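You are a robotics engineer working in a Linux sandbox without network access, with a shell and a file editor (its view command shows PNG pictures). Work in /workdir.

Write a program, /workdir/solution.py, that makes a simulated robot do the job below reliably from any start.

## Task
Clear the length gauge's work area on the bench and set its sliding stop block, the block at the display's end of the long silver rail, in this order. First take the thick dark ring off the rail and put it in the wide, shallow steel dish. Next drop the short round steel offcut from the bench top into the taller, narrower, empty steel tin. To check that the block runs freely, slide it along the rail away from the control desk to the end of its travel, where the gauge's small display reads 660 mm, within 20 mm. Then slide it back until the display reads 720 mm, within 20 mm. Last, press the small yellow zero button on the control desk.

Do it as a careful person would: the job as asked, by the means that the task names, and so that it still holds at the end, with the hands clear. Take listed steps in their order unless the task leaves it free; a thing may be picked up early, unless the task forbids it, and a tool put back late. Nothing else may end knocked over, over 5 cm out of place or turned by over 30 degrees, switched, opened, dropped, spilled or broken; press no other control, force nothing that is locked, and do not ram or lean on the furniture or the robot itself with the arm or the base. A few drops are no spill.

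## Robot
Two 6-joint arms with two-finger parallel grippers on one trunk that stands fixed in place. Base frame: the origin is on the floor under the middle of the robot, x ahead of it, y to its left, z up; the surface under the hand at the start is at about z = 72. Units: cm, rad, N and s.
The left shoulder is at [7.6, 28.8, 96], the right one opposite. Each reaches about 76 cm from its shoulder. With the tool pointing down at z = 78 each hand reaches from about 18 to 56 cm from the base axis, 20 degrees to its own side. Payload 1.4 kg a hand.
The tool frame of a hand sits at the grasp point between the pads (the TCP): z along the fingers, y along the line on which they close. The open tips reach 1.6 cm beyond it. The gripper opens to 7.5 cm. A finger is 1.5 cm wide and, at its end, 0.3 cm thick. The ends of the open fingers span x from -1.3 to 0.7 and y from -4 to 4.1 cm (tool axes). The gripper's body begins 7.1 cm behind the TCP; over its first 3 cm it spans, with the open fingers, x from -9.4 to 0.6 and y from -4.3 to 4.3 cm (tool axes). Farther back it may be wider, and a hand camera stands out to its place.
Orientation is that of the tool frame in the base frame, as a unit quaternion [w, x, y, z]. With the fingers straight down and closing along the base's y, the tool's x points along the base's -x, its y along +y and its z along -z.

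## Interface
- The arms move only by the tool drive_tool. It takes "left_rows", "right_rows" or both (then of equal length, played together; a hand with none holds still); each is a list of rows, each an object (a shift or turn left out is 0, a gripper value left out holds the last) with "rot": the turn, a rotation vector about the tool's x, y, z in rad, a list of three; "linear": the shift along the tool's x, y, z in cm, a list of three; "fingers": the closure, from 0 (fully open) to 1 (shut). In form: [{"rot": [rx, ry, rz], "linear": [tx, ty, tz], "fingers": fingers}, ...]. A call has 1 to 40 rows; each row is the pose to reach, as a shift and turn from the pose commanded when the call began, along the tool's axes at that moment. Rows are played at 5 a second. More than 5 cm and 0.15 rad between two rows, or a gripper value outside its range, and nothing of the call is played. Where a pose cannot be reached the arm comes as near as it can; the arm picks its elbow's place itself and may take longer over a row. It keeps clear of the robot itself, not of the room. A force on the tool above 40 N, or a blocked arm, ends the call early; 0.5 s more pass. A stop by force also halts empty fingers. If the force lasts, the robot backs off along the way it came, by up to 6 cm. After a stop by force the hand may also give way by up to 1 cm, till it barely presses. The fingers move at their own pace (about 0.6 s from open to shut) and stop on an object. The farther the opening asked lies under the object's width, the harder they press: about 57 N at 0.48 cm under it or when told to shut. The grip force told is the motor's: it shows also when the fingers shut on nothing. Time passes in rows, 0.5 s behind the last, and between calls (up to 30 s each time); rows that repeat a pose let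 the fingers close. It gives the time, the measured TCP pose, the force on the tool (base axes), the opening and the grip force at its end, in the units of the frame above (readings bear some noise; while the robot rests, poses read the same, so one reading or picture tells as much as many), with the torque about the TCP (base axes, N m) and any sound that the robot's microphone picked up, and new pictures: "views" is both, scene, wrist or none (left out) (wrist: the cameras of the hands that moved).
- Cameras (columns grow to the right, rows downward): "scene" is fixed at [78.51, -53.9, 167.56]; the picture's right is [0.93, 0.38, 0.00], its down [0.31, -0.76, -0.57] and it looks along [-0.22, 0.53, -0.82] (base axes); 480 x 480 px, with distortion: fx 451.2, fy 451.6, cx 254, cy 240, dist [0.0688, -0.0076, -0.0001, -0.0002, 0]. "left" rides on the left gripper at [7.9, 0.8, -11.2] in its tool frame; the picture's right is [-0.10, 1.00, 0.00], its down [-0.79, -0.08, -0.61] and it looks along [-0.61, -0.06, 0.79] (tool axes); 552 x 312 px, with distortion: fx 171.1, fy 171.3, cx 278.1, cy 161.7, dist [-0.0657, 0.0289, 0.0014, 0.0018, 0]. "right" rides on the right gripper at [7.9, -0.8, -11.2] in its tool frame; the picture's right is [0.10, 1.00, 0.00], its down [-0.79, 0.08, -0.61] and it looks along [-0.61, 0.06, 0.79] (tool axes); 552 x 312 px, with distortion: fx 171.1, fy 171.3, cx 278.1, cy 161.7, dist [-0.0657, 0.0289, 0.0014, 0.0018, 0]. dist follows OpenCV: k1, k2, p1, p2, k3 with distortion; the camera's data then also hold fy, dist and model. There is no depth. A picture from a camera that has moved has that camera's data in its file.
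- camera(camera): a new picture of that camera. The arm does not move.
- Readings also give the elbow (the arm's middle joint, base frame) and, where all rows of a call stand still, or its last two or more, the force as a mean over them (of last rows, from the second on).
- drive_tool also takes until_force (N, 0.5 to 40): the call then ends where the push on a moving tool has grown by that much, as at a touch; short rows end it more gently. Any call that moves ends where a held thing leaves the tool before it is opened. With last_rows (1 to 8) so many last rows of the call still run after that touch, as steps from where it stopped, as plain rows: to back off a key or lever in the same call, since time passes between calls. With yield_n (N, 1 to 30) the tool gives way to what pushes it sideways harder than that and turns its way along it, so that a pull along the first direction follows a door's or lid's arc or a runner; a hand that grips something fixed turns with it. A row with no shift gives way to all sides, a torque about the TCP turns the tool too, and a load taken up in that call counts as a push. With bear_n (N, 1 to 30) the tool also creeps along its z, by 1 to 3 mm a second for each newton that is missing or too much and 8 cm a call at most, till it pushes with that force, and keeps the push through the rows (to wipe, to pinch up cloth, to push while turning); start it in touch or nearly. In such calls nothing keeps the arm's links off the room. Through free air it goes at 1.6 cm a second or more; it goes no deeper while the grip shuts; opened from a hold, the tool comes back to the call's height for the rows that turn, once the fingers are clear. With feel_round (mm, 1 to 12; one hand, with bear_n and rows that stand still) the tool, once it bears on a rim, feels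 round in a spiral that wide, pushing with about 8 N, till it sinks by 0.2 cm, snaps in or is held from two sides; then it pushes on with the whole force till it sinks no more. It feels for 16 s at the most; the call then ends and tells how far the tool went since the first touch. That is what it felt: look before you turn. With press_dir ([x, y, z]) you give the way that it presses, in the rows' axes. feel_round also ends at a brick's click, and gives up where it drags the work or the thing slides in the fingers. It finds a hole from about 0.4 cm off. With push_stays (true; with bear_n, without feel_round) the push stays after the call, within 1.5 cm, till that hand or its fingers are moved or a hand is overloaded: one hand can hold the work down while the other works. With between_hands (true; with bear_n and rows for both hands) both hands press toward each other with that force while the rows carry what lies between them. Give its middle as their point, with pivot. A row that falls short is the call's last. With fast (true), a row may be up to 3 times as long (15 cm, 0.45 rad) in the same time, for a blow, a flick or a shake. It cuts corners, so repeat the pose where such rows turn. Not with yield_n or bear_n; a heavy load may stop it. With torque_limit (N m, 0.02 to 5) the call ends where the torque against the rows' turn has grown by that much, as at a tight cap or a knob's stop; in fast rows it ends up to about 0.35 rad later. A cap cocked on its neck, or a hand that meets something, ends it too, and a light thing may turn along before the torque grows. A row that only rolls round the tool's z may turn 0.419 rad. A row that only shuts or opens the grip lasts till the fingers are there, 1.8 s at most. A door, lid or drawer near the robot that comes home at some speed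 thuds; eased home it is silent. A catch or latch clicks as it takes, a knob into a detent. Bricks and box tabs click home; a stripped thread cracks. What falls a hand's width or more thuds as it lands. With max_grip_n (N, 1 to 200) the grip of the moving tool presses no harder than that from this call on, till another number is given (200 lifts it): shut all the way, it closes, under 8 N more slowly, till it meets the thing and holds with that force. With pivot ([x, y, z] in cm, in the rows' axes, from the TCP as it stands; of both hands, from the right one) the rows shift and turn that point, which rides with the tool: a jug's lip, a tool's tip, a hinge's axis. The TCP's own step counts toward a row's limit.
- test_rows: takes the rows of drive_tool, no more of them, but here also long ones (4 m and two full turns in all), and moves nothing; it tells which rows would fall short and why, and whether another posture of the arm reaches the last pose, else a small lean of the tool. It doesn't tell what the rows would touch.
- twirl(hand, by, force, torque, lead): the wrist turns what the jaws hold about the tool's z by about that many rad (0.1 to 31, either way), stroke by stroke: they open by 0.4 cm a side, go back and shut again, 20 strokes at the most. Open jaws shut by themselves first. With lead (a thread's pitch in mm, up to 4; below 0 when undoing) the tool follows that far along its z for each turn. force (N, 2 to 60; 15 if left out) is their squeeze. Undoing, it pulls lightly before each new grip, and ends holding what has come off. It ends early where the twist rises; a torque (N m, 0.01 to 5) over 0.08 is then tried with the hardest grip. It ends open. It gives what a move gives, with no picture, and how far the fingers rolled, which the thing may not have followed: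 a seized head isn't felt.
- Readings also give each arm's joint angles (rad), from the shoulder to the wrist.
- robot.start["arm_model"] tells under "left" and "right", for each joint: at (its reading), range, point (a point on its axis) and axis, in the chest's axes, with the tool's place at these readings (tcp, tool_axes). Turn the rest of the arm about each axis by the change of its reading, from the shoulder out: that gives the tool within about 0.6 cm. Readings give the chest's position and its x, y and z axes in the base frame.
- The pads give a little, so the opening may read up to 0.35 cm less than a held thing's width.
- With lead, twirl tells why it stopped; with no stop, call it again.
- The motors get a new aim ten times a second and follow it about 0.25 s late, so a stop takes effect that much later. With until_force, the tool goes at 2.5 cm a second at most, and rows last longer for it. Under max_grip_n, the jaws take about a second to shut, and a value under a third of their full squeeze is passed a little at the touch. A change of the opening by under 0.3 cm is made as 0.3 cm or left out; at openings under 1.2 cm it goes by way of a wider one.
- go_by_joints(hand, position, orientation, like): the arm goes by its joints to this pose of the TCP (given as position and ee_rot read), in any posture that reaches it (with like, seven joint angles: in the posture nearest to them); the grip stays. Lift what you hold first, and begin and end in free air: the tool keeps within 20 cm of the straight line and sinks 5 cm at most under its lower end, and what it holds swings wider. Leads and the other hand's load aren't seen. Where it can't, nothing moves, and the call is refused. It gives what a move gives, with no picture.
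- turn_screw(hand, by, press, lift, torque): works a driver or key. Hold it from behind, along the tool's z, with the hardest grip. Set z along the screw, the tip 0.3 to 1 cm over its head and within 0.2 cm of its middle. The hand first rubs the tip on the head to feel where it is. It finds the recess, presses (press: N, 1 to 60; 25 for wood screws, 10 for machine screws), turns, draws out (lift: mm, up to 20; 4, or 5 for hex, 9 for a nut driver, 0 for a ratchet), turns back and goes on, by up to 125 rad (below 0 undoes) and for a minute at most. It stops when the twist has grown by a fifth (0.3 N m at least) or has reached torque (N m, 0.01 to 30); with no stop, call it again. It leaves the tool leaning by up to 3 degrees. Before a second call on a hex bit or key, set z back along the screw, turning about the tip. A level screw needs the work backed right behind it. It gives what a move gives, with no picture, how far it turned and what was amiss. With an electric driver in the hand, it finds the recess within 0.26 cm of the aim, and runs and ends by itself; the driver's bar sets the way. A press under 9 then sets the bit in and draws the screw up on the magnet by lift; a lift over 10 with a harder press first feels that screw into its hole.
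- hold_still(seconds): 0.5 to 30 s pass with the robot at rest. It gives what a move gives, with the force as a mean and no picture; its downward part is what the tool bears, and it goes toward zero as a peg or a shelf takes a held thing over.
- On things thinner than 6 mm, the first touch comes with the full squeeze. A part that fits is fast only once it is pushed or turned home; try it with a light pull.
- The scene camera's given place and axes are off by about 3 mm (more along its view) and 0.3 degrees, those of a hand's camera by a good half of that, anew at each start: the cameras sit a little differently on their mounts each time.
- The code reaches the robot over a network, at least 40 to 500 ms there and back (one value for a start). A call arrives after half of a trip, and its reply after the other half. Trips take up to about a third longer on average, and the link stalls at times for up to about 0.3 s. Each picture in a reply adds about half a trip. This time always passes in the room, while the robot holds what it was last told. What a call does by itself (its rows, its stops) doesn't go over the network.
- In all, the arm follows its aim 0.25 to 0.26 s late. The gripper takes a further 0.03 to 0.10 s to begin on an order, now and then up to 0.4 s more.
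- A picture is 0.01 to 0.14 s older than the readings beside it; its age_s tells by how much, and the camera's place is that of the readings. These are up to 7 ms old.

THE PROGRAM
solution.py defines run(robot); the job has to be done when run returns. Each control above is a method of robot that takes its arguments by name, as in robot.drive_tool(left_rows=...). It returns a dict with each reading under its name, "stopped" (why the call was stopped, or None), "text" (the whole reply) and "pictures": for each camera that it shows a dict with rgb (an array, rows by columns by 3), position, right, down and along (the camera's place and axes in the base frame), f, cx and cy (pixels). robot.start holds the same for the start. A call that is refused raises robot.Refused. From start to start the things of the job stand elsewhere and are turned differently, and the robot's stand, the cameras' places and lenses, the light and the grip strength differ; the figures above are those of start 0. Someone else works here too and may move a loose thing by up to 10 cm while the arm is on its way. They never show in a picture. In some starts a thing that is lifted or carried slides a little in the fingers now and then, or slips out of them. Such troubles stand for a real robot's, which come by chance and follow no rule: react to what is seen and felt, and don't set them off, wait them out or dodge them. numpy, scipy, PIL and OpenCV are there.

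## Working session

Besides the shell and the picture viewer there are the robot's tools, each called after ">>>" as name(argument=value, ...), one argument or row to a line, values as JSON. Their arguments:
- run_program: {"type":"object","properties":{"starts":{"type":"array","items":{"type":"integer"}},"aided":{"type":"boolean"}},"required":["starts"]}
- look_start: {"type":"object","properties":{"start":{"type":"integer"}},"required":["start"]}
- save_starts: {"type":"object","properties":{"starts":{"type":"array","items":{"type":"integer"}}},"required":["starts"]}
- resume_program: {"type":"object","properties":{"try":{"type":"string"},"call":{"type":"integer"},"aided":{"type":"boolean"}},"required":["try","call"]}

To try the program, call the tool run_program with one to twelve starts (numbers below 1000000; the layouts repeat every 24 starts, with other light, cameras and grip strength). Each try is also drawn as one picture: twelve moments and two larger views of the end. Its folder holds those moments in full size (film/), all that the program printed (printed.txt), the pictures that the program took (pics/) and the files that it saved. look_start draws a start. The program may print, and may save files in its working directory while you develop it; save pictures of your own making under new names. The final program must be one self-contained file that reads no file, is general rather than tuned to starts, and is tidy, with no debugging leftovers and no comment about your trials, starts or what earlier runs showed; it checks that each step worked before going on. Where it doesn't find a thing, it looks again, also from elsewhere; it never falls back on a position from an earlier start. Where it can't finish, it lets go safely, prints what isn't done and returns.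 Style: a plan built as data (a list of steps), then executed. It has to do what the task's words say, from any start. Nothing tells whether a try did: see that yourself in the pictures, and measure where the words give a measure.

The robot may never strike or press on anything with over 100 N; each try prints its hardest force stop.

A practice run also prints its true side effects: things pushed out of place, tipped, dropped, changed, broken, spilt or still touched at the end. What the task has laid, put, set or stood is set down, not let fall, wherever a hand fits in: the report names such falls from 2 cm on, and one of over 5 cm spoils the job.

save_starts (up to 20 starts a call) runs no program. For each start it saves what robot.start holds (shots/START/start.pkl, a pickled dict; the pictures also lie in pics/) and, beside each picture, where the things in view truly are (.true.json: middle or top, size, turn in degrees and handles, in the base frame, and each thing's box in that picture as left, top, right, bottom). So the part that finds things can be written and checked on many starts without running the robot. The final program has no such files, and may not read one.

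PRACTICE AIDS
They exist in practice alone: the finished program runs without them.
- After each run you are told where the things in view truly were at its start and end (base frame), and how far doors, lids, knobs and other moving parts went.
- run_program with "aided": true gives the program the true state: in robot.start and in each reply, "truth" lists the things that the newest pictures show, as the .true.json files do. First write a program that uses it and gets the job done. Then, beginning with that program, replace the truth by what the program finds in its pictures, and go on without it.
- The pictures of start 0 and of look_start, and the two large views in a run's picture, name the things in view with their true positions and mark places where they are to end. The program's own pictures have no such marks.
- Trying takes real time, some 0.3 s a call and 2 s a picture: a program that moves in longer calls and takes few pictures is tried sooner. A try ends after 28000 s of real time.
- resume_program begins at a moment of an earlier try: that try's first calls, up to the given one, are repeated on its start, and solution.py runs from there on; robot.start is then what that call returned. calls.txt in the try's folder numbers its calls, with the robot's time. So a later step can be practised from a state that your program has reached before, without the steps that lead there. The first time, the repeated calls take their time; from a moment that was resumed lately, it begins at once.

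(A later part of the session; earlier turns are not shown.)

>>> run_program(
  starts=[48,49,50,52,53,67],
)

```text
start 48: the program ran to its end; ended at 225 s after 94 calls; force stops 0; side effects: none; picture: runs/016_start48/film.png
truly, at the start (base frame, cm): thread ring gauge middle [74.0, -33.3, 74.8], turned -16.0 degrees; steel parts dish middle [33.2, 25.0, 74.1], turned 169.0 degrees; steel offcut middle [55.9, 4.6, 72.7], turned 18.0 degrees; scrap tin middle [34.3, 0.6, 75.5], turned 72.0 degrees; gauge jaw middle [73.0, 9.0, 76.1], slid to 0.0 (shut 0.0, open 10.0); yellow zero button middle [71.5, 31.0, 79.1], slid to -0.0 (shut 0.0, open 0.4); red emergency stop middle [63.0, 23.7, 80.9], slid to 0.0 (shut 0.0, open 0.6); blue reset button middle [61.6, 31.0, 79.1], slid to -0.0 (shut 0.0, open 0.4)
truly, at the end (base frame, cm): thread ring gauge middle [33.4, 24.8, 74.6], turned 52.0 degrees; steel parts dish middle [33.2, 25.0, 74.1], turned 169.0 degrees; scrap tin middle [34.3, 0.6, 75.5], turned 72.0 degrees; gauge jaw middle [73.0, 4.4, 76.1], slid to 4.53 (shut 0.0, open 10.0); yellow zero button middle [71.5, 31.0, 79.1], slid to -0.0 (shut 0.0, open 0.4)
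truly, parts that move: gauge jaw slides from 0 (shut) to 100 (open) mm: 0 at the start, 0 to 100 on the way, 45.3 at the end; yellow zero button slides from 0 (shut) to 4 (open) mm: -0 at the start, -0 to 4 on the way, -0 at the end; red emergency stop slides from 0 (shut) to 6 (open) mm: 0 at the start, 0 to 0 on the way, 0 at the end; blue reset button slides from 0 (shut) to 4 (open) mm: -0 at the start, -0 to -0 on the way, -0 at the end; black stop button slides from 0 (shut) to 4 (open) mm: -0 at the start, -0 to -0 on the way, -0 at the end; green start button slides from 0 (shut) to 4 (open) mm: -0 at the start, -0 to -0 on the way, -0 at the end; outfeed switch turns from 0 (shut) to 60 (open) degrees: 0 at the start, 0 to 0 on the way, 0 at the end; grey jog pusher button slides from 0 (shut) to 4 (open) mm: -0 at the start, -0 to -0 on the way, -0 at the end
calls 94 sim 225 cpu 38 MB 339

start 49: the program ran to its end; ended at 275 s after 109 calls; force stops 0; side effects: none; picture: runs/016_start49/film.png
truly, at the start (base frame, cm): thread ring gauge middle [72.2, -22.6, 74.8], turned 126.0 degrees; steel parts dish middle [29.1, 31.1, 74.1], turned 85.0 degrees; steel offcut middle [54.3, 3.3, 72.7], turned 15.0 degrees; scrap tin middle [29.4, 9.6, 75.5], turned -27.0 degrees; gauge jaw middle [73.0, 14.0, 76.1], slid to 0.0 (shut 0.0, open 10.0); yellow zero button middle [71.5, 36.0, 79.1], slid to -0.0 (shut 0.0, open 0.4); red emergency stop middle [63.0, 28.7, 80.9], slid to 0.0 (shut 0.0, open 0.6)
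truly, at the end (base frame, cm): thread ring gauge middle [29.2, 30.5, 74.6], turned 178.0 degrees; steel parts dish middle [29.1, 31.1, 74.1], turned 85.0 degrees; scrap tin middle [29.4, 9.6, 75.5], turned -27.0 degrees; gauge jaw middle [73.0, 10.0, 76.1], slid to 3.97 (shut 0.0, open 10.0); yellow zero button middle [71.5, 36.0, 79.1], slid to -0.0 (shut 0.0, open 0.4)
truly, parts that move: gauge jaw slides from 0 (shut) to 100 (open) mm: 0 at the start, 0 to 100 on the way, 39.7 at the end; yellow zero button slides from 0 (shut) to 4 (open) mm: -0 at the start, -0 to 4 on the way, -0 at the end; red emergency stop slides from 0 (shut) to 6 (open) mm: 0 at the start, 0 to 0 on the way, 0 at the end; blue reset button slides from 0 (shut) to 4 (open) mm: -0 at the start, -0 to -0 on the way, -0 at the end; black stop button slides from 0 (shut) to 4 (open) mm: -0 at the start, -0 to -0 on the way, -0 at the end; green start button slides from 0 (shut) to 4 (open) mm: -0 at the start, -0 to -0 on the way, -0 at the end; outfeed switch turns from 0 (shut) to 60 (open) degrees: 0 at the start, 0 to 0 on the way, 0 at the end; grey jog pusher button slides from 0 (shut) to 4 (open) mm: -0 at the start, -0 to -0 on the way, -0 at the end
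calls 109 sim 275 cpu 44 MB 342

start 50: the program ran to its end; ended at 249 s after 105 calls; force stops 0; side effects: none; picture: runs/016_start50/film.png
truly, at the start (base frame, cm): thread ring gauge middle [32.2, -70.7, 74.8], turned -95.0 degrees; steel parts dish middle [48.2, -10.6, 74.1], turned -90.0 degrees; steel offcut middle [40.9, -33.3, 72.7], turned 36.0 degrees; scrap tin middle [28.8, -15.6, 75.5], turned -124.0 degrees; gauge jaw middle [58.0, -45.3, 76.1], slid to 0.0 (shut 0.0, open 10.0); yellow zero button middle [72.5, -28.6, 79.1], slid to -0.0 (shut 0.0, open 0.4)
truly, at the end (base frame, cm): thread ring gauge middle [47.3, -11.1, 74.6], turned -12.0 degrees; steel parts dish middle [48.2, -10.6, 74.1], turned -90.0 degrees; steel offcut middle [27.2, -17.3, 73.1], turned 87.0 degrees; scrap tin middle [28.8, -15.6, 75.5], turned -124.0 degrees; gauge jaw middle [55.0, -48.2, 76.1], slid to 4.24 (shut 0.0, open 10.0); yellow zero button middle [72.5, -28.6, 79.1], slid to -0.0 (shut 0.0, open 0.4)
truly, parts that move: gauge jaw slides from 0 (shut) to 100 (open) mm: 0 at the start, 0 to 100 on the way, 42.4 at the end; yellow zero button slides from 0 (shut) to 4 (open) mm: -0 at the start, -0 to 4 on the way, -0 at the end; right bench drawer slides from 0 (shut) to 380 (open) mm: 0 at the start, 0 to 0 on the way, 0 at the end; blue reset button slides from 0 (shut) to 4 (open) mm: -0 at the start, -0 to -0 on the way, -0 at the end; red emergency stop slides from 0 (shut) to 6 (open) mm: 0 at the start, 0 to 0 on the way, 0 at the end; black stop button slides from 0 (shut) to 4 (open) mm: -0 at the start, -0 to -0 on the way, -0 at the end; green start button slides from 0 (shut) to 4 (open) mm: -0 at the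 start, -0 to -0 on the way, -0 at the end; outfeed switch turns from 0 (shut) to 60 (open) degrees: 0 at the start, 0 to 0 on the way, 0 at the end
calls 105 sim 248 cpu 52 MB 362

start 52: the program ran to its end; ended at 236 s after 97 calls; force stops 0; side effects: none; picture: runs/016_start52/film.png
truly, at the start (base frame, cm): thread ring gauge middle [74.0, -27.4, 74.8], turned -149.0 degrees; steel parts dish middle [33.6, 33.1, 74.1], turned -143.0 degrees; steel offcut middle [49.0, 3.7, 72.7], turned 155.0 degrees; scrap tin middle [35.1, 3.6, 75.5], turned 30.0 degrees; gauge jaw middle [73.0, 9.0, 76.1], slid to 0.0 (shut 0.0, open 10.0); yellow zero button middle [71.5, 31.0, 79.1], slid to -0.0 (shut 0.0, open 0.4); red emergency stop middle [63.0, 23.7, 80.9], slid to 0.0 (shut 0.0, open 0.6); blue reset button middle [61.6, 31.0, 79.1], slid to -0.0 (shut 0.0, open 0.4)
truly, at the end (base frame, cm): thread ring gauge middle [33.9, 32.9, 74.6], turned -84.0 degrees; steel parts dish middle [33.6, 33.1, 74.1], turned -143.0 degrees; scrap tin middle [35.1, 3.6, 75.5], turned 30.0 degrees; gauge jaw middle [73.0, 4.9, 76.1], slid to 4.11 (shut 0.0, open 10.0); yellow zero button middle [71.5, 31.0, 79.1], slid to -0.0 (shut 0.0, open 0.4)
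truly, parts that move: gauge jaw slides from 0 (shut) to 100 (open) mm: 0 at the start, 0 to 100 on the way, 41.1 at the end; yellow zero button slides from 0 (shut) to 4 (open) mm: -0 at the start, -0 to 4 on the way, -0 at the end; red emergency stop slides from 0 (shut) to 6 (open) mm: 0 at the start, 0 to 0 on the way, 0 at the end; blue reset button slides from 0 (shut) to 4 (open) mm: -0 at the start, -0 to -0 on the way, -0 at the end; black stop button slides from 0 (shut) to 4 (open) mm: -0 at the start, -0 to -0 on the way, -0 at the end; green start button slides from 0 (shut) to 4 (open) mm: -0 at the start, -0 to -0 on the way, -0 at the end; outfeed switch turns from 0 (shut) to 60 (open) degrees: 0 at the start, 0 to 0 on the way, 0 at the end; infeed switch turns from 0 (shut) to 60 (open) degrees: 0 at the start, 0 to 0 on the way, 0 at the end
calls 97 sim 236 cpu 40 MB 347

start 53: the program ran to its end; ended at 243 s after 95 calls; force stops 0; side effects: none; picture: runs/016_start53/film.png
truly, at the start (base frame, cm): thread ring gauge middle [72.4, -20.8, 74.8], turned -133.0 degrees; steel parts dish middle [39.1, 29.6, 74.1], turned 16.0 degrees; steel offcut middle [61.0, -0.4, 72.7], turned -150.0 degrees; scrap tin middle [42.0, 5.3, 75.5], turned -29.0 degrees; gauge jaw middle [73.0, 9.0, 76.1], slid to 0.0 (shut 0.0, open 10.0); yellow zero button middle [71.5, 31.0, 79.1], slid to -0.0 (shut 0.0, open 0.4); red emergency stop middle [63.0, 23.7, 80.9], slid to 0.0 (shut 0.0, open 0.6); blue reset button middle [61.6, 31.0, 79.1], slid to -0.0 (shut 0.0, open 0.4); black stop button middle [61.6, 37.5, 79.1], slid to -0.0 (shut 0.0, open 0.4); green start button middle [61.6, 44.0, 79.1], slid to -0.0 (shut 0.0,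 open 0.4)
truly, at the end (base frame, cm): thread ring gauge middle [39.1, 29.5, 74.6], turned -119.0 degrees; steel parts dish middle [39.1, 29.6, 74.1], turned 16.0 degrees; steel offcut middle [41.2, 4.7, 73.1], turned -122.0 degrees; scrap tin middle [42.0, 5.3, 75.5], turned -29.0 degrees; gauge jaw middle [73.0, 4.9, 76.1], slid to 4.05 (shut 0.0, open 10.0); yellow zero button middle [71.5, 31.0, 79.1], slid to -0.0 (shut 0.0, open 0.4)
truly, parts that move: gauge jaw slides from 0 (shut) to 100 (open) mm: 0 at the start, 0 to 100 on the way, 40.5 at the end; yellow zero button slides from 0 (shut) to 4 (open) mm: -0 at the start, -0 to 4 on the way, -0 at the end; red emergency stop slides from 0 (shut) to 6 (open) mm: 0 at the start, 0 to 0 on the way, 0 at the end; blue reset button slides from 0 (shut) to 4 (open) mm: -0 at the start, -0 to -0 on the way, -0 at the end; black stop button slides from 0 (shut) to 4 (open) mm: -0 at the start, -0 to -0 on the way, -0 at the end; green start button slides from 0 (shut) to 4 (open) mm: -0 at the start, -0 to -0 on the way, -0 at the end; outfeed switch turns from 0 (shut) to 60 (open) degrees: 0 at the start, 0 to 0 on the way, 0 at the end; grey jog pusher button slides from 0 (shut) to 4 (open) mm: -0 at the start, -0 to -0 on the way, -0 at the end
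calls 95 sim 243 cpu 40 MB 347

start 67: the program ran to its end; ended at 243 s after 104 calls; force stops 0; side effects: none; picture: runs/016_start67/film.png
truly, at the start (base frame, cm): thread ring gauge middle [74.1, -24.0, 74.8], turned 92.0 degrees; steel parts dish middle [36.4, 24.5, 74.1], turned 143.0 degrees; steel offcut middle [45.9, -0.6, 72.7], turned -139.0 degrees; scrap tin middle [40.9, 7.7, 75.5], turned 81.0 degrees; gauge jaw middle [73.0, 9.0, 76.1], slid to 0.0 (shut 0.0, open 10.0); yellow zero button middle [71.5, 31.0, 79.1], slid to -0.0 (shut 0.0, open 0.4); red emergency stop middle [63.0, 23.7, 80.9], slid to 0.0 (shut 0.0, open 0.6); blue reset button middle [61.6, 31.0, 79.1], slid to -0.0 (shut 0.0, open 0.4); black stop button middle [61.6, 37.5, 79.1], slid to -0.0 (shut 0.0, open 0.4)
truly, at the end (base frame, cm): thread ring gauge middle [36.7, 24.3, 74.6], turned 147.0 degrees; steel parts dish middle [36.4, 24.5, 74.1], turned 143.0 degrees; scrap tin middle [40.9, 7.7, 75.5], turned 81.0 degrees; gauge jaw middle [73.0, 5.4, 76.1], slid to 3.52 (shut 0.0, open 10.0); yellow zero button middle [71.5, 31.0, 79.1], slid to -0.0 (shut 0.0, open 0.4)
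truly, parts that move: gauge jaw slides from 0 (shut) to 100 (open) mm: 0 at the start, 0 to 100 on the way, 35.2 at the end; yellow zero button slides from 0 (shut) to 4 (open) mm: -0 at the start, -0 to 4 on the way, -0 at the end; red emergency stop slides from 0 (shut) to 6 (open) mm: 0 at the start, 0 to 0 on the way, 0 at the end; blue reset button slides from 0 (shut) to 4 (open) mm: -0 at the start, -0 to -0 on the way, -0 at the end; black stop button slides from 0 (shut) to 4 (open) mm: -0 at the start, -0 to -0 on the way, -0 at the end; green start button slides from 0 (shut) to 4 (open) mm: -0 at the start, -0 to -0 on the way, -0 at the end; outfeed switch turns from 0 (shut) to 60 (open) degrees: 0 at the start, 0 to 0 on the way, 0 at the end; grey jog pusher button slides from 0 (shut) to 4 (open) mm: -0 at the start, -0 to -0 on the way, -0 at the end
calls 104 sim 243 cpu 39 MB 340
```

```bash
cd /workdir; ls; wc -l src/*.py; cat src/p1_model.py src/p2_kin.py
```

```text
dev
final.py
pics
runs
shots
solution.py
src
src_v13
start0
tmp
   90 src/dev.py
  161 src/p1_model.py
   78 src/p2_kin.py
  271 src/p3_vision.py
  172 src/p4_arm.py
  296 src/p5_cell.py
  306 src/p6_steps.py
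 1374 total
"""Clear the length gauge's work area, set its stop block and press the zero button.

The gauge (rail, display, control desk, racks) is one rigid fixture. Its outline is fitted to
each picture, which tells both where it stands and where a hand truly is. Loose things are
found by their outlines just before they are used. Lengths are in cm, and places are in the
gauge's frame: origin under the block's home, y toward the desk, x away from the robot's side.
"""
import itertools
from collections import namedtuple

import cv2
import numpy as np
from scipy.spatial.transform import Rotation

UP = np.array([0.0, 0.0, 1.0])


class Failed(Exception):
    """A step cannot be finished."""


class Interrupted(Exception):
    """A move was cut short, or the thing in the hand was lost."""


# ---------------------------------------------------------------- shapes

BENCH, RAIL, DESK = 72.0, 73.6, 77.95
BENCH_AREA = (-59.3, 10.9, -80.0, 60.0)
RAIL_BOX = (-3.5, 3.5, -81.0, 5.9, RAIL)
DESK_BOX = (-17.55, 10.5, 10.0, 54.3, DESK)
DISPLAY_BOX = (-10.0, -3.6, -4.08, 6.8, 74.85)
REST_BOXES = [(-2.12, 2.12, y - 2.08, y + 2.08, 76.46) for y in (-24.3, -65.1)]
RACK_BOXES = [(-32.7, -8.7, y - 1.5, y + 1.5, 75.5) for y in (-20.3, -66.9)]
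WALL_BOXES = [(11.0, 60.0, -200.0, 200.0, 110.0), (-200.0, 200.0, -200.0, -82.0, 100.0)]
BOXES = [RAIL_BOX, DESK_BOX, DISPLAY_BOX, (-2.6, 2.6, -81.0, -76.0, 78.0)] + REST_BOXES + RACK_BOXES
EMERGENCY_STOP = (-10.05, 14.65, 2.0, 82.0)
ZERO_BUTTON = (-1.5, 22.0, 1.16, 79.5)
OTHER_BUTTONS = [(-11.5, y, 1.17, 79.5) for y in (22.0, 28.5, 35.0)] + [(-1.5, y, 1.16, 79.5) for y in (28.5, 35.0)]
SWITCHES = [(x, y, 2.2, 81.5) for x in (-11.4, -1.5, 8.0) for y in (42.5, 49.5)]
POSTS = [EMERGENCY_STOP] + OTHER_BUTTONS + SWITCHES
BLOCK_BOX = (-2.5, 2.5, -2.0, 2.0, 77.7)
KNOB_RADIUS, PUSH_LEVEL = 1.5, 79.7
TRAVEL_END, END_READING = -10.15, 660.0

# The robot's own beam, arm mounts and mast with the margin that it keeps from them, in the base frame.
ROBOT_BODY = ([(-20.0, 17.0, -47.0, 47.0, 86.0)], [(6.0, -30.0, 7.0, 100.0), (6.0, 30.0, 7.0, 100.0),
                                                   (3.0, 0.0, 12.5, 200.0)])

# weight in N; sure is the least fit of its outline at which a thing counts as seen
Kind = namedtuple("Kind", "radius height weight sure")
KINDS = {
    "dish": Kind(7.55, 4.2, 0.0, 0.45),
    "tin": Kind(4.6, 7.0, 0.0, 0.45),
    "block": Kind(KNOB_RADIUS, 7.0, 0.0, 0.28),
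    "ring": Kind(2.58, 2.4, 3.1, 0.55),
    "offcut": Kind(1.05, 1.4, 0.4, 0.6),
}
Vessel = namedtuple("Vessel", "floor inner_radius")
VESSELS = {"dish": Vessel(73.4, 6.3), "tin": Vessel(72.3, 4.15)}


def frame(axes=np.eye(3), origin=(0.0, 0.0, 0.0)):
    """Homogeneous transforms from (stacks of) axes and origins."""
    axes, origin = np.asarray(axes), np.asarray(origin)
    out = np.zeros(np.broadcast_shapes(axes.shape[:-2], origin.shape[:-1]) + (4, 4))
    out[..., :3, :3], out[..., :3, 3], out[..., 3, 3] = axes, origin, 1.0
    return out


def turn(vector):
    return Rotation.from_rotvec(vector).as_matrix()


def displacement(vector):
    """The transform that (each row of) three turns and three shifts stands for."""
    return frame(turn(vector[..., :3]), vector[..., 3:])


def as_vector(transform):
    return np.concatenate([Rotation.from_matrix(transform[..., :3, :3]).as_rotvec(), transform[..., :3, 3]], -1)


def angle_between(a, b):
    """The angle between the axes of (stacks of) poses."""
    return np.arccos(np.clip(((a[..., :3, :3] * b[..., :3, :3]).sum((-1, -2)) - 1) / 2, -1, 1))


def apply(pose, points):
    """Points (n, 3) carried by one pose or by a stack of poses."""
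    return np.asarray(points) @ np.swapaxes(pose[..., :3, :3], -1, -2) + pose[..., None, :3, 3]


def shifted(pose, by):
    return frame(origin=by) @ pose


def vectors(*parts):
    return np.stack(np.broadcast_arrays(*parts), -1)


def length(v):
    return np.linalg.norm(v, axis=-1)


def dot(a, b):
    return (a * b).sum(-1)


def inside(points, box, margin=0.0):
    x, y = points[..., 0], points[..., 1]
    return (x > box[0] - margin) & (x < box[1] + margin) & (y > box[2] - margin) & (y < box[3] + margin)


def distance(points, boxes, posts, hoops=(), horizon=4.0):
    """Signed distance, up to the horizon, to the nearest solid.

    Boxes are (x0, x1, y0, y1, top), posts (x, y, radius, top) and hoops (x, y, inner radius, outer radius, top).
    """
    x, y, z = np.ascontiguousarray(np.moveaxis(points, -1, 0))
    low, high = ([extreme(a, initial=sign * 1e3) - sign * horizon for a in (x, y, z)]
                 for extreme, sign in ((np.min, 1), (np.max, -1)))

    def matters(x0, x1, y0, y1, top):
        return x1 > low[0] and x0 < high[0] and y1 > low[1] and y0 < high[1] and top > low[2]

    def gap(a, b):
        return np.sqrt(np.maximum(a, 0) ** 2 + np.maximum(b, 0) ** 2) + np.minimum(np.maximum(a, b), 0)

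    nearest = np.full(z.shape, horizon)
    for x0, x1, y0, y1, top in boxes:
        if matters(x0, x1, y0, y1, top):
            beside = gap(np.maximum(x0 - x, x - x1), np.maximum(y0 - y, y - y1))
            nearest = np.minimum(nearest, gap(beside, z - top))
    for cx, cy, inner, outer, top in [(cx, cy, -r, r, top) for cx, cy, r, top in posts] + list(hoops):
        if matters(cx - outer, cx + outer, cy - outer, cy + outer, top):
            out = np.sqrt((x - cx) ** 2 + (y - cy) ** 2)
            nearest = np.minimum(nearest, gap(np.maximum(inner - out, out - outer), z - top))
    return nearest


def blocked(eye, points, boxes, posts, shrink=0.2):
    """Whether the sight line from the eye to each point passes through a solid."""
    ray = points - eye + 1e-6
    hit = np.zeros(ray.shape[:-1], bool)
    for solid in list(boxes) + list(posts):
        spans = [((0.0 - eye[2]) / ray[..., 2], (solid[-1] - shrink - eye[2]) / ray[..., 2])]
        if len(solid) == 5:
            spans += [((solid[2 * i] + shrink - eye[i]) / ray[..., i],
                       (solid[2 * i + 1] - shrink - eye[i]) / ray[..., i]) for i in (0, 1)]
        else:
            flat, to = ray[..., :2], np.array(solid[:2]) - eye[:2]
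            middle = flat @ to / dot(flat, flat)
            half = np.sqrt(np.maximum(middle ** 2 - (to @ to - (solid[2] - shrink) ** 2) / dot(flat, flat), 0))
            spans.append((middle - half, middle + half))
        enter = np.max([np.minimum(*span) for span in spans], 0)
        leave = np.min([np.maximum(*span) for span in spans], 0)
        hit |= np.maximum(enter, 0) < np.minimum(leave, 1)
    return hit


# ---------------------------------------------------------------- the arm's geometry

SIDES = {"left": 1, "right": -1}
SHOULDER_OUT, UPPER_ARM, FOREARM, ELBOW_BEND, WRIST = 2.0, 26.4, 25.224, 0.2402, 7.4
TOOL_ALONG, TOOL_ACROSS = 16.63, 4.4
FULL_OPENING, TIP = 7.5, 1.6
# A finger's sections: z, lowest x and thickness, in tool axes. Its straight edge lies at x = 0.6.
FINGER = [(1.6, -0.6, 0.2), (0.8, -1.4, 0.35), (0.0, -2.2, 0.5), (-1.0, -3.3, 0.7), (-2.0, -4.6, 0.9),
          (-3.0, -6.2, 1.5), (-4.0, -9.4, 2.0), (-5.2, -9.4, 2.4), (-6.5, -9.4, 2.4)]
FINGER_EDGE = 0.6
LENS = (7.9, 0.0, -11.2)


def arm_base(side):
    return np.array([6.0, 30.0 * side, 96.0])


def tool_axes(azimuth, pitch, roll):
    """Tool axes for fingers that point along the azimuth and pitch down; at roll 0 the camera is below."""
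    out = vectors(np.cos(azimuth), np.sin(azimuth), 0.0)
    pitch, roll = np.asarray(pitch)[..., None], np.asarray(roll)[..., None]
    z, below = np.cos(pitch) * out - np.sin(pitch) * UP, -np.sin(pitch) * out - np.cos(pitch) * UP
    x = np.cos(roll) * below + np.sin(roll) * np.cross(z, below)
    return np.stack(np.broadcast_arrays(x, np.cross(z, x), z), -1)


def joints_for(side, pose):
    """The six joint angles for tool poses, and how far the wrist then is from the shoulder."""
    x, z = pose[..., :3, 0], pose[..., :3, 2]
    to = pose[..., :3, 3] - TOOL_ALONG * z - TOOL_ACROSS * x - arm_base(side)
    azimuth = np.arctan2(to[..., 1], to[..., 0])
    out = vectors(np.cos(azimuth), np.sin(azimuth), 0.0)
    yaw, pitch = np.arcsin(dot(z, np.cross(UP, out))), np.arctan2(-z[..., 2], dot(z, out))
    ahead, above = dot(to, out) - SHOULDER_OUT - WRIST * np.cos(pitch), to[..., 2] + WRIST * np.sin(pitch)
    span = np.hypot(ahead, above)
    bend = np.arccos(np.clip((span ** 2 - UPPER_ARM ** 2 - FOREARM ** 2) / (2 * UPPER_ARM * FOREARM), -1, 1))
    rise = np.arctan2(above, ahead) + np.arctan2(FOREARM * np.sin(bend), UPPER_ARM + FOREARM * np.cos(bend))
    below = tool_axes(azimuth, pitch, 0.0)[..., 0]
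    roll = np.arctan2(dot(x, np.cross(z, below)), dot(x, below))
    elbow = bend + ELBOW_BEND
    return vectors(-side * azimuth, np.pi / 2 - rise, elbow, pitch + rise - elbow,
                   np.pi / 2 + side * yaw, -side * roll), span


def chain(side, q):
    """The tool pose at (each row of) these joint angles, and the places of the shoulder, elbow and wrist."""
    q = np.moveaxis(q, -1, 0)

    def along(pitch):
        return tool_axes(-side * q[0], pitch, 0.0)[..., 2]

    lean = q[1] + q[2] - np.pi / 2
    shoulder = arm_base(side) + SHOULDER_OUT * along(0.0)
    elbow = shoulder + UPPER_ARM * along(q[1] - np.pi / 2)
    wrist = elbow + FOREARM * along(lean - ELBOW_BEND)
    axes = (tool_axes(-side * q[0], lean + q[3], 0.0) @ turn(vectors(-side * (q[4] - np.pi / 2), 0.0, 0.0))
            @ turn(vectors(0.0, 0.0, -side * q[5])))
    tcp = wrist + WRIST * along(lean + q[3]) + axes @ [TOOL_ACROSS, 0.0, TOOL_ALONG]
    return frame(axes, tcp), np.array([shoulder, elbow, wrist])


def ball(centre, radius):
    """Points on a sphere."""
    corners = np.array([c for c in itertools.product((-1, 0, 1), repeat=3) if 0 < np.abs(c).sum() < 3])
    return centre + radius * corners / length(corners)[:, None]


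def hand_parts(side, opening):
    """Point clouds of the two fingers, the gripper's body, its motor and the camera, in tool axes."""
    fingers = [np.array([(x, sign * (opening / 2 + y), z) for z, low, thickness in FINGER for y in (0, thickness)
                         for x in np.linspace(FINGER_EDGE, low, 2 + int((FINGER_EDGE - low) / 2.5))])
               for sign in (-1, 1)]
    body = np.array(list(itertools.product(np.linspace(-9.4, 0.6, 5), np.linspace(-4.3, 4.3, 5), (-6.8, -10.5))))
    motor = np.vstack([ball(np.array([-TOOL_ACROSS, 0.0, z]), 3.1) for z in (-14.0, -21.0)])
    mount = np.array([(x, y, -12.4) for x in np.arange(0.0, 7.5, 1.5) for y in (-0.8, 0.8)])
    return fingers + [body, motor, np.vstack([mount, ball(np.array([8.6, 0.9 * side, -12.2]), 1.7)])]
```

```bash
cd /workdir; cat src/p3_vision.py
```

```text
# ---------------------------------------------------------------- outlines

# An edge point is a row (x, y, z, tangent x, y, z, polarity). Polarity is +1 where the inside of
# the outline is the brighter side, -1 where it is the darker one and 0 where it may be either.
EDGE_STEP = 0.2
BLEED = 0.001  # rad by which a thin bright line seems to spread to each side
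PLACE_SPREAD = 0.3  # how far a loose thing may be from where it was seen


def segment(a, b, polarity=0):
    a, b = np.array(a, float), np.array(b, float)
    n = max(2, int(length(b - a) / EDGE_STEP))
    share = (np.arange(n)[:, None] + 0.5) / n
    return np.c_[a + share * (b - a), np.tile((b - a) / length(b - a), (n, 1)), np.full(n, polarity)]


def rectangle(x0, x1, y0, y1, z, polarity=0):
    corners = [(x0, y0, z), (x1, y0, z), (x1, y1, z), (x0, y1, z)]
    return np.vstack([segment(corners[i - 1], corners[i], polarity) for i in range(4)])


def uprights(x0, x1, y0, y1, top, bottom):
    return np.vstack([segment((x, y, bottom), (x, y, top)) for x in (x0, x1) for y in (y0, y1)])


def rim(places, radius, height, angles, polarity=0):
    """Edge points on level circles round each of the places."""
    cos, sin = np.cos(angles), np.sin(angles)
    x, y, z = np.moveaxis(np.asarray(places, float)[..., None, :], -1, 0)
    return vectors(x + radius * cos, y + radius * sin, z + height, -sin, cos, 0.0, polarity)


def circle(x, y, radius, z, polarity=0):
    return rim((x, y, z), radius, 0.0, np.arange(0, 2 * np.pi, EDGE_STEP / radius), polarity)


def vee(x0, x1, y0, y1, top):
    """The far plate of a V-shaped rest, and the ends of both plates."""
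    return np.vstack([segment((x1, y0, top), (x1, y1, top))]
                     + [segment((0.0, y, top - x1), (x, y, top)) for x in (x0, x1) for y in (y0, y1)])


GAUGE_EDGES = np.vstack(
    [rectangle(*RAIL_BOX, 1), rectangle(*RAIL_BOX[:4], BENCH), rectangle(*DESK_BOX, 1),
     rectangle(*DESK_BOX[:4], BENCH), uprights(*DESK_BOX, BENCH), rectangle(*DISPLAY_BOX),
     rectangle(-8.6, -5.1, -2.95, 5.68, 75.06, 1), rectangle(1.14, 6.52, 19.84, 37.3, 78.2, -1),
     circle(*EMERGENCY_STOP[:2], 3.47, 78.24), circle(*EMERGENCY_STOP[:3], 81.6)]
    + [circle(*button[:3], 79.25) for button in [ZERO_BUTTON] + OTHER_BUTTONS]
    + [rectangle(*box[:4], 72.15, -1) for box in RACK_BOXES] + [vee(*box) for box in REST_BOXES])
BENCH_EDGES = np.vstack([segment((x, BENCH_AREA[2], BENCH), (x, end, BENCH))
                         for x, end in zip(BENCH_AREA, (BENCH_AREA[3], DESK_BOX[2]))])
BLOCK_EDGES = np.vstack([rectangle(*BLOCK_BOX), rectangle(*BLOCK_BOX[:4], RAIL), uprights(*BLOCK_BOX, RAIL)])


# Round things: their level edges (part, radius, height, polarity), then their wall's two ends.
ROUND_EDGES = {
    "ring": ([("all", 2.65, 2.4, 0), ("all", 1.15, 2.4, 0), ("near", 2.6, 0.0, -1)], (2.6, 0.0), (2.63, 2.4)),
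    "offcut": ([("all", 1.03, 1.32, 1), ("near", 1.03, 0.0, -1)], (1.03, 0.0), (1.05, 1.3)),
    "tin": ([("thin", 4.59, 7.0, 1), ("thin", 4.29, 7.0, -1), ("near", 4.05, 0.0, 0)], (4.05, 0.0), (4.4, 7.0)),
    "dish": ([("all", 7.56, 4.25, 0), ("far", 6.4, 1.35, 0)], (6.6, 1.5), (7.4, 4.0)),
    "block": ([("all", KNOB_RADIUS, 7.0, 0), ("near", KNOB_RADIUS, 5.8, -1)], (KNOB_RADIUS, 5.8), (KNOB_RADIUS, 7.0)),
}


def outline(name, places, eye, count=None):
    """Edge points (..., m, 7) of a thing standing at each of the places, with count of them to a full circle."""
    places = np.asarray(places, float)
    levels, low, high = ROUND_EDGES[name]
    step = 2 * np.pi * high[0] / count if count else EDGE_STEP
    to = eye[:2] - places[..., None, :2]
    bearing = np.arctan2(to[..., 1], to[..., 0])
    tangent = np.arccos(np.minimum(high[0] / length(to), 1.0))
    parts, bleed = [], BLEED * length(eye - places[..., None, :])
    for part, radius, height, polarity in levels:
        middle, half = {"near": (0.0, 0.85 * tangent), "far": (np.pi, 1.2)}.get(part, (0.0, np.pi))
        n = int((2.5 if part in ("near", "far") else 6.3) * radius / step)
        angles = bearing + middle + half * (2 * np.arange(n) + 1 - n) / n
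        parts.append(rim(places, radius + polarity * bleed * (part == "thin"), height, angles, polarity))
    n = max(1, int(0.7 * (high[1] - low[1]) / step))
    radius, height = (a + (b - a) * (np.arange(n) + 0.5) / n for a, b in zip(low, high))
    for sign in (-1, 1):
        parts.append(rim(places, radius, height, bearing + sign * tangent))
        parts[-1][..., 3:6] = UP
    if name == "block":
        edges = BLOCK_EDGES[::max(1, int(step / EDGE_STEP))]
        edges = edges[~blocked(eye - places.reshape(-1, 3).mean(0) * [1, 1, 0], edges[:, :3], [BLOCK_BOX], [])]
        parts.append(edges + (places[..., :2] @ np.eye(2, 7))[..., None, :])
    return np.concatenate(parts, -2)


# ---------------------------------------------------------------- pictures


class View:
    """A picture with its camera's pose, and a measure of how well edges fit it."""

    def __init__(self, picture, from_base, robot_parts):
        self.rgb = picture["rgb"]
        self.focal = np.array([picture["f"], picture.get("fy", picture["f"])])
        self.centre = np.array([picture["cx"], picture["cy"]])
        self.dist = np.array(picture.get("dist", np.zeros(5)), float)
        axes = np.stack([picture["right"], picture["down"], picture["along"]], 1)
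        self.pose = frame(axes, picture["position"])
        self.free = np.ones(self.rgb.shape[:2], np.uint8)
        for part in robot_parts:
            part = part[(part - self.eye) @ axes[:, 2] > 1.0]
            if len(part) > 2:
                cv2.fillConvexPoly(self.free, cv2.convexHull(self.pixels(part).astype(np.int32)), 0)
        self.free = cv2.erode(self.free, np.ones((7, 7), np.uint8))
        self.pose = from_base @ self.pose

        image = cv2.GaussianBlur(np.log(self.rgb.astype(np.float32) / 255 + 0.25), (0, 0), 0.6)
        slope = cv2.Sobel(image, -1, 1, 0, scale=1 / 8) + 1j * cv2.Sobel(image, -1, 0, 1, scale=1 / 8)
        energy = (np.abs(slope) ** 2).mean(2)
        noise, grey = 0.012 ** 2 + 4 * np.quantile(energy, 0.25), slope.mean(2)

        def field(scale):
            either, brighter = (slope ** 2).mean(2) * scale, grey * np.abs(grey) * scale
            return np.dstack([either.real, either.imag, brighter.real, brighter.imag]).astype(np.float32)

        # The crests of the edges tell where an outline lies; their flanks too tell whether it is there.
        self.crests = field(self.free / (cv2.dilate(energy, np.ones((5, 5))) + noise))
        self.fields = {0.0: field(self.free / (energy + noise))}

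    @property
    def eye(self):
        return self.pose[:3, 3]

    def project(self, local):
        flat = local[..., :2] / np.maximum(local[..., 2:], 1e-2)
        x, y = flat[..., 0], flat[..., 1]
        r2 = np.minimum(x * x + y * y, 5.0)
        k1, k2, p1, p2, k3 = self.dist
        radial = 1 + r2 * (k1 + r2 * (k2 + r2 * k3)) + np.clip(2 * (p1 * y + p2 * x), -0.1, 0.1)
        return vectors(x * radial + p2 * r2, y * radial + p1 * r2) * self.focal + self.centre

    def pixels(self, points):
        return self.project((points - self.eye) @ self.pose[:3, :3])

    def on_level(self, pixels, z):
        """Where the pixels' rays meet the level z; rays that miss it are left out."""
        flat = cv2.undistortPoints(((pixels - self.centre) / self.focal)[:, None], np.eye(3), self.dist)[:, 0]
        rays = np.c_[flat, np.ones(len(flat))] @ self.pose[:3, :3].T
        rays = rays[rays[:, 2] * (z - self.eye[2]) > 1e-3]
        return self.eye + rays * (z - self.eye[2]) / rays[:, 2:]

    def shows(self, points, solids):
        """Whether each point is in the picture, and hidden by neither the robot nor a solid."""
        u, v = np.moveaxis(self.pixels(points), -1, 0)
        rows, columns = self.free.shape
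        within = (u > 1) & (u < columns - 2) & (v > 1) & (v < rows - 2)
        free = self.free[np.where(within, v, 0).astype(int), np.where(within, u, 0).astype(int)] > 0
        return within & free & ~blocked(self.eye, points, *solids)

    def probes(self, edges):
        """The edges' pixels, the field values that they call for, and their pixels per cm."""
        at = self.pixels(edges[..., :3])
        step = (self.pixels(edges[..., :3] + 0.01 * edges[..., 3:6]) - at) * 100
        stretch = length(step) + 1e-9
        normal, polarity = (step[..., 1] - 1j * step[..., 0]) / stretch, edges[..., 6]
        either = normal ** 2 * (polarity == 0)
        return at, vectors(either.real, either.imag, normal.real * polarity, normal.imag * polarity), stretch

    def match(self, pixels, wanted, blur):
        """About 1 for each of the (n, m) pixels that lies on an edge such as the wanted one, else about 0."""
        if blur not in self.fields:
            self.fields[blur] = cv2.GaussianBlur(self.crests, (0, 0), blur) * np.hypot(1, blur / 0.8).item()
        return dot(cv2.remap(self.fields[blur], pixels.astype(np.float32), None, cv2.INTER_LINEAR), wanted)

    def fit(self, edges, blur, solids=None):
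        """How well each of a stack of outlines fits; hidden parts count half against it."""
        at, wanted, _ = self.probes(edges)
        seen = self.shows(edges[..., :3], solids) if solids else np.ones(at.shape[:2])
        return (self.match(at, wanted, blur) * seen).sum(1) / (0.5 + 0.5 * seen).sum(1)

    def align(self, fixed, loose, pivot, spread, blurs):
        """Correct the camera's pose so that the edges fit; gives the correction and the quality of the fit.

        The correction is a turn and a shift in the axes of the pose pivot; spread is its covariance.
        The loose edges may shift a little against the fixed ones. The search is made once from each blur.
        """
        def poses(x):
            return pivot @ displacement(x[..., :6] @ scale.T) @ np.linalg.inv(pivot) @ self.pose

        def pixels(x):
            points = edges[:, :3] + edges[:, 7:] * (x[:, None, 6:] @ np.eye(2, 3))
            return self.project(apply(np.linalg.inv(poses(x)), points))

        def cost(x, blur):
            return 0.5 * dot(x, x) - self.match(pixels(x), wanted, blur).sum(1)

        def narrow_down(first):
            best = np.zeros((1, 8))
            stages = [(first, 100.0, 2500)] + [(max(0.7, first * 0.72 ** i), first * 0.66 ** (i - 1), 600)
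                                               for i in range(1, 10)]
            for blur, scatter, count in stages:
                noise = random.multivariate_normal(np.zeros(8), np.linalg.inv(np.eye(8) + stiffness / scatter ** 2), count)
                x = np.vstack([best, best[random.integers(len(best), size=count)] + noise])
                best = x[np.argsort(cost(x, blur))[:count // 30]]
            return best[:8].mean(0)

        if len(fixed) < 20:
            return np.zeros(6), 0.0
        random, scale = np.random.default_rng(0), np.linalg.cholesky(spread)
        edges = np.c_[np.vstack([fixed, loose]), np.repeat([0.0, PLACE_SPREAD], [len(fixed), len(loose)])]
        run = np.cumsum(np.minimum(self.probes(edges)[2] * EDGE_STEP, 4.0))
        edges = edges[np.unique(np.searchsorted(run, np.arange(0, run[-1], max(3.0, run[-1] / 400))))]
        wanted = self.probes(edges)[1]
        slopes = (pixels(0.01 * np.eye(8)) - pixels(np.zeros((1, 8)))).reshape(8, -1) * 100
        stiffness = slopes @ slopes.T / len(edges)
        candidates = np.array([narrow_down(blur) for blur in blurs])
        best = candidates[cost(candidates, 0.7).argmin()]
        quality = self.match(pixels(best[None]), wanted, 0.0).mean()
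        self.pose = poses(best)
        return scale @ best[:6], quality

    def places_on(self, level, height):
        """Places on a level for things of this height, dense enough to cover the picture."""
        grid = vectors(*np.meshgrid(*(np.arange(0, n, 1.7) for n in self.free.shape[::-1])))
        return self.on_level(grid.reshape(-1, 2), level + height) - height * UP

    def search(self, name, places, solids, doubted):
        """The best place for the thing near one of these, and how well it fits there. Doubted places count less."""
        corners = rim(places, KINDS[name].radius, KINDS[name].height * np.array([1, 0, 1, 0]), np.arange(4) * 1.6)
        places = places[self.shows(corners[..., :3], solids).any(1)]
        if not len(places):
            return None, 0.0
        for count, hiding in ((18, None), (36, solids)):
            fits = [self.fit(outline(name, places[i:i + 1000], self.eye, count), 1.2, hiding)
                    for i in range(0, len(places), 1000)]
            places = places[np.argsort(-np.concatenate(fits))[:4000]]
        peaks = []
        while len(places) and len(peaks) < 25:
            peaks.append(places[0])
            places = places[length(places - places[0]) > 1.0]
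        peaks = np.array(peaks)
        around = np.array([(x, y, 0.0) for x in ((0,) if name == "block" else (-1, 0, 1)) for y in (-1, 0, 1)])
        for reach, blur in ((0.4, 1.5), (0.25, 1.2), (0.15, 1.2), (0.1, 0.7), (0.05, 0.7)):
            trials = peaks[:, None] + reach * around
            fits = self.fit(outline(name, trials.reshape(-1, 3), self.eye, 48), blur, solids)
            peaks = trials[np.arange(len(peaks)), fits.reshape(len(peaks), -1).argmax(1)]
        fits = self.fit(outline(name, peaks, self.eye, 48), 0.0, solids)
        best = np.argmax(fits - sum(0.15 * (length(peaks - place) < 1.5) for place in doubted))
        return peaks[best], fits[best]


def find_gauge(view):
    """The gauge's most likely pose in the frame that the view is given in, or None.

    Each red spot is tried as the emergency stop, with the gauge turned all ways round it.
    """
    colour = cv2.GaussianBlur(view.rgb.astype(np.float32), (0, 0), 2.0)
    colour /= np.median(colour, (0, 1))
    red = (colour[..., 0] - colour[..., 1:].max(2)) / (colour.sum(2) + 0.5) * view.free
    rows, columns = np.nonzero((red == cv2.dilate(red, np.ones((15, 15)))) & (red > 0.08))
    spots = view.on_level(np.c_[columns, rows][np.argsort(-red[rows, columns])].astype(float), 81.5) if len(rows) else []
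    spots = [spot for spot in spots if spot[0] > 0 and length(spot[:2]) < 110][:8]
    if not spots:
        return None
    best = np.array([(x, y, a) for x, y, _ in spots for a in np.arange(0, 2 * np.pi, 0.015)])
    edges, random = GAUGE_EDGES[::10], np.random.default_rng(0)
    for blur, scatter in ((3.0, 0.0), (2.0, 0.6), (1.5, 0.3), (1.0, 0.15), (0.7, 0.08)):
        x = best if not scatter else np.repeat(best, 20, 0) + random.normal(size=(400, 3)) * scatter * [1, 1, 0.02]
        poses = frame(turn(x[:, 2:] * UP), x * [1, 1, 0]) @ frame(origin=[-EMERGENCY_STOP[0], -EMERGENCY_STOP[1], 0])
        placed = np.concatenate([apply(poses, edges[:, :3]), edges[:, 3:6] @ np.swapaxes(poses[:, :3, :3], 1, 2),
                                 np.broadcast_to(edges[:, 6:], (len(x), len(edges), 1))], -1)
        fits = view.fit(placed, blur)
        best = x[np.argsort(-fits)[:20]]
    return poses[fits.argmax()]
```

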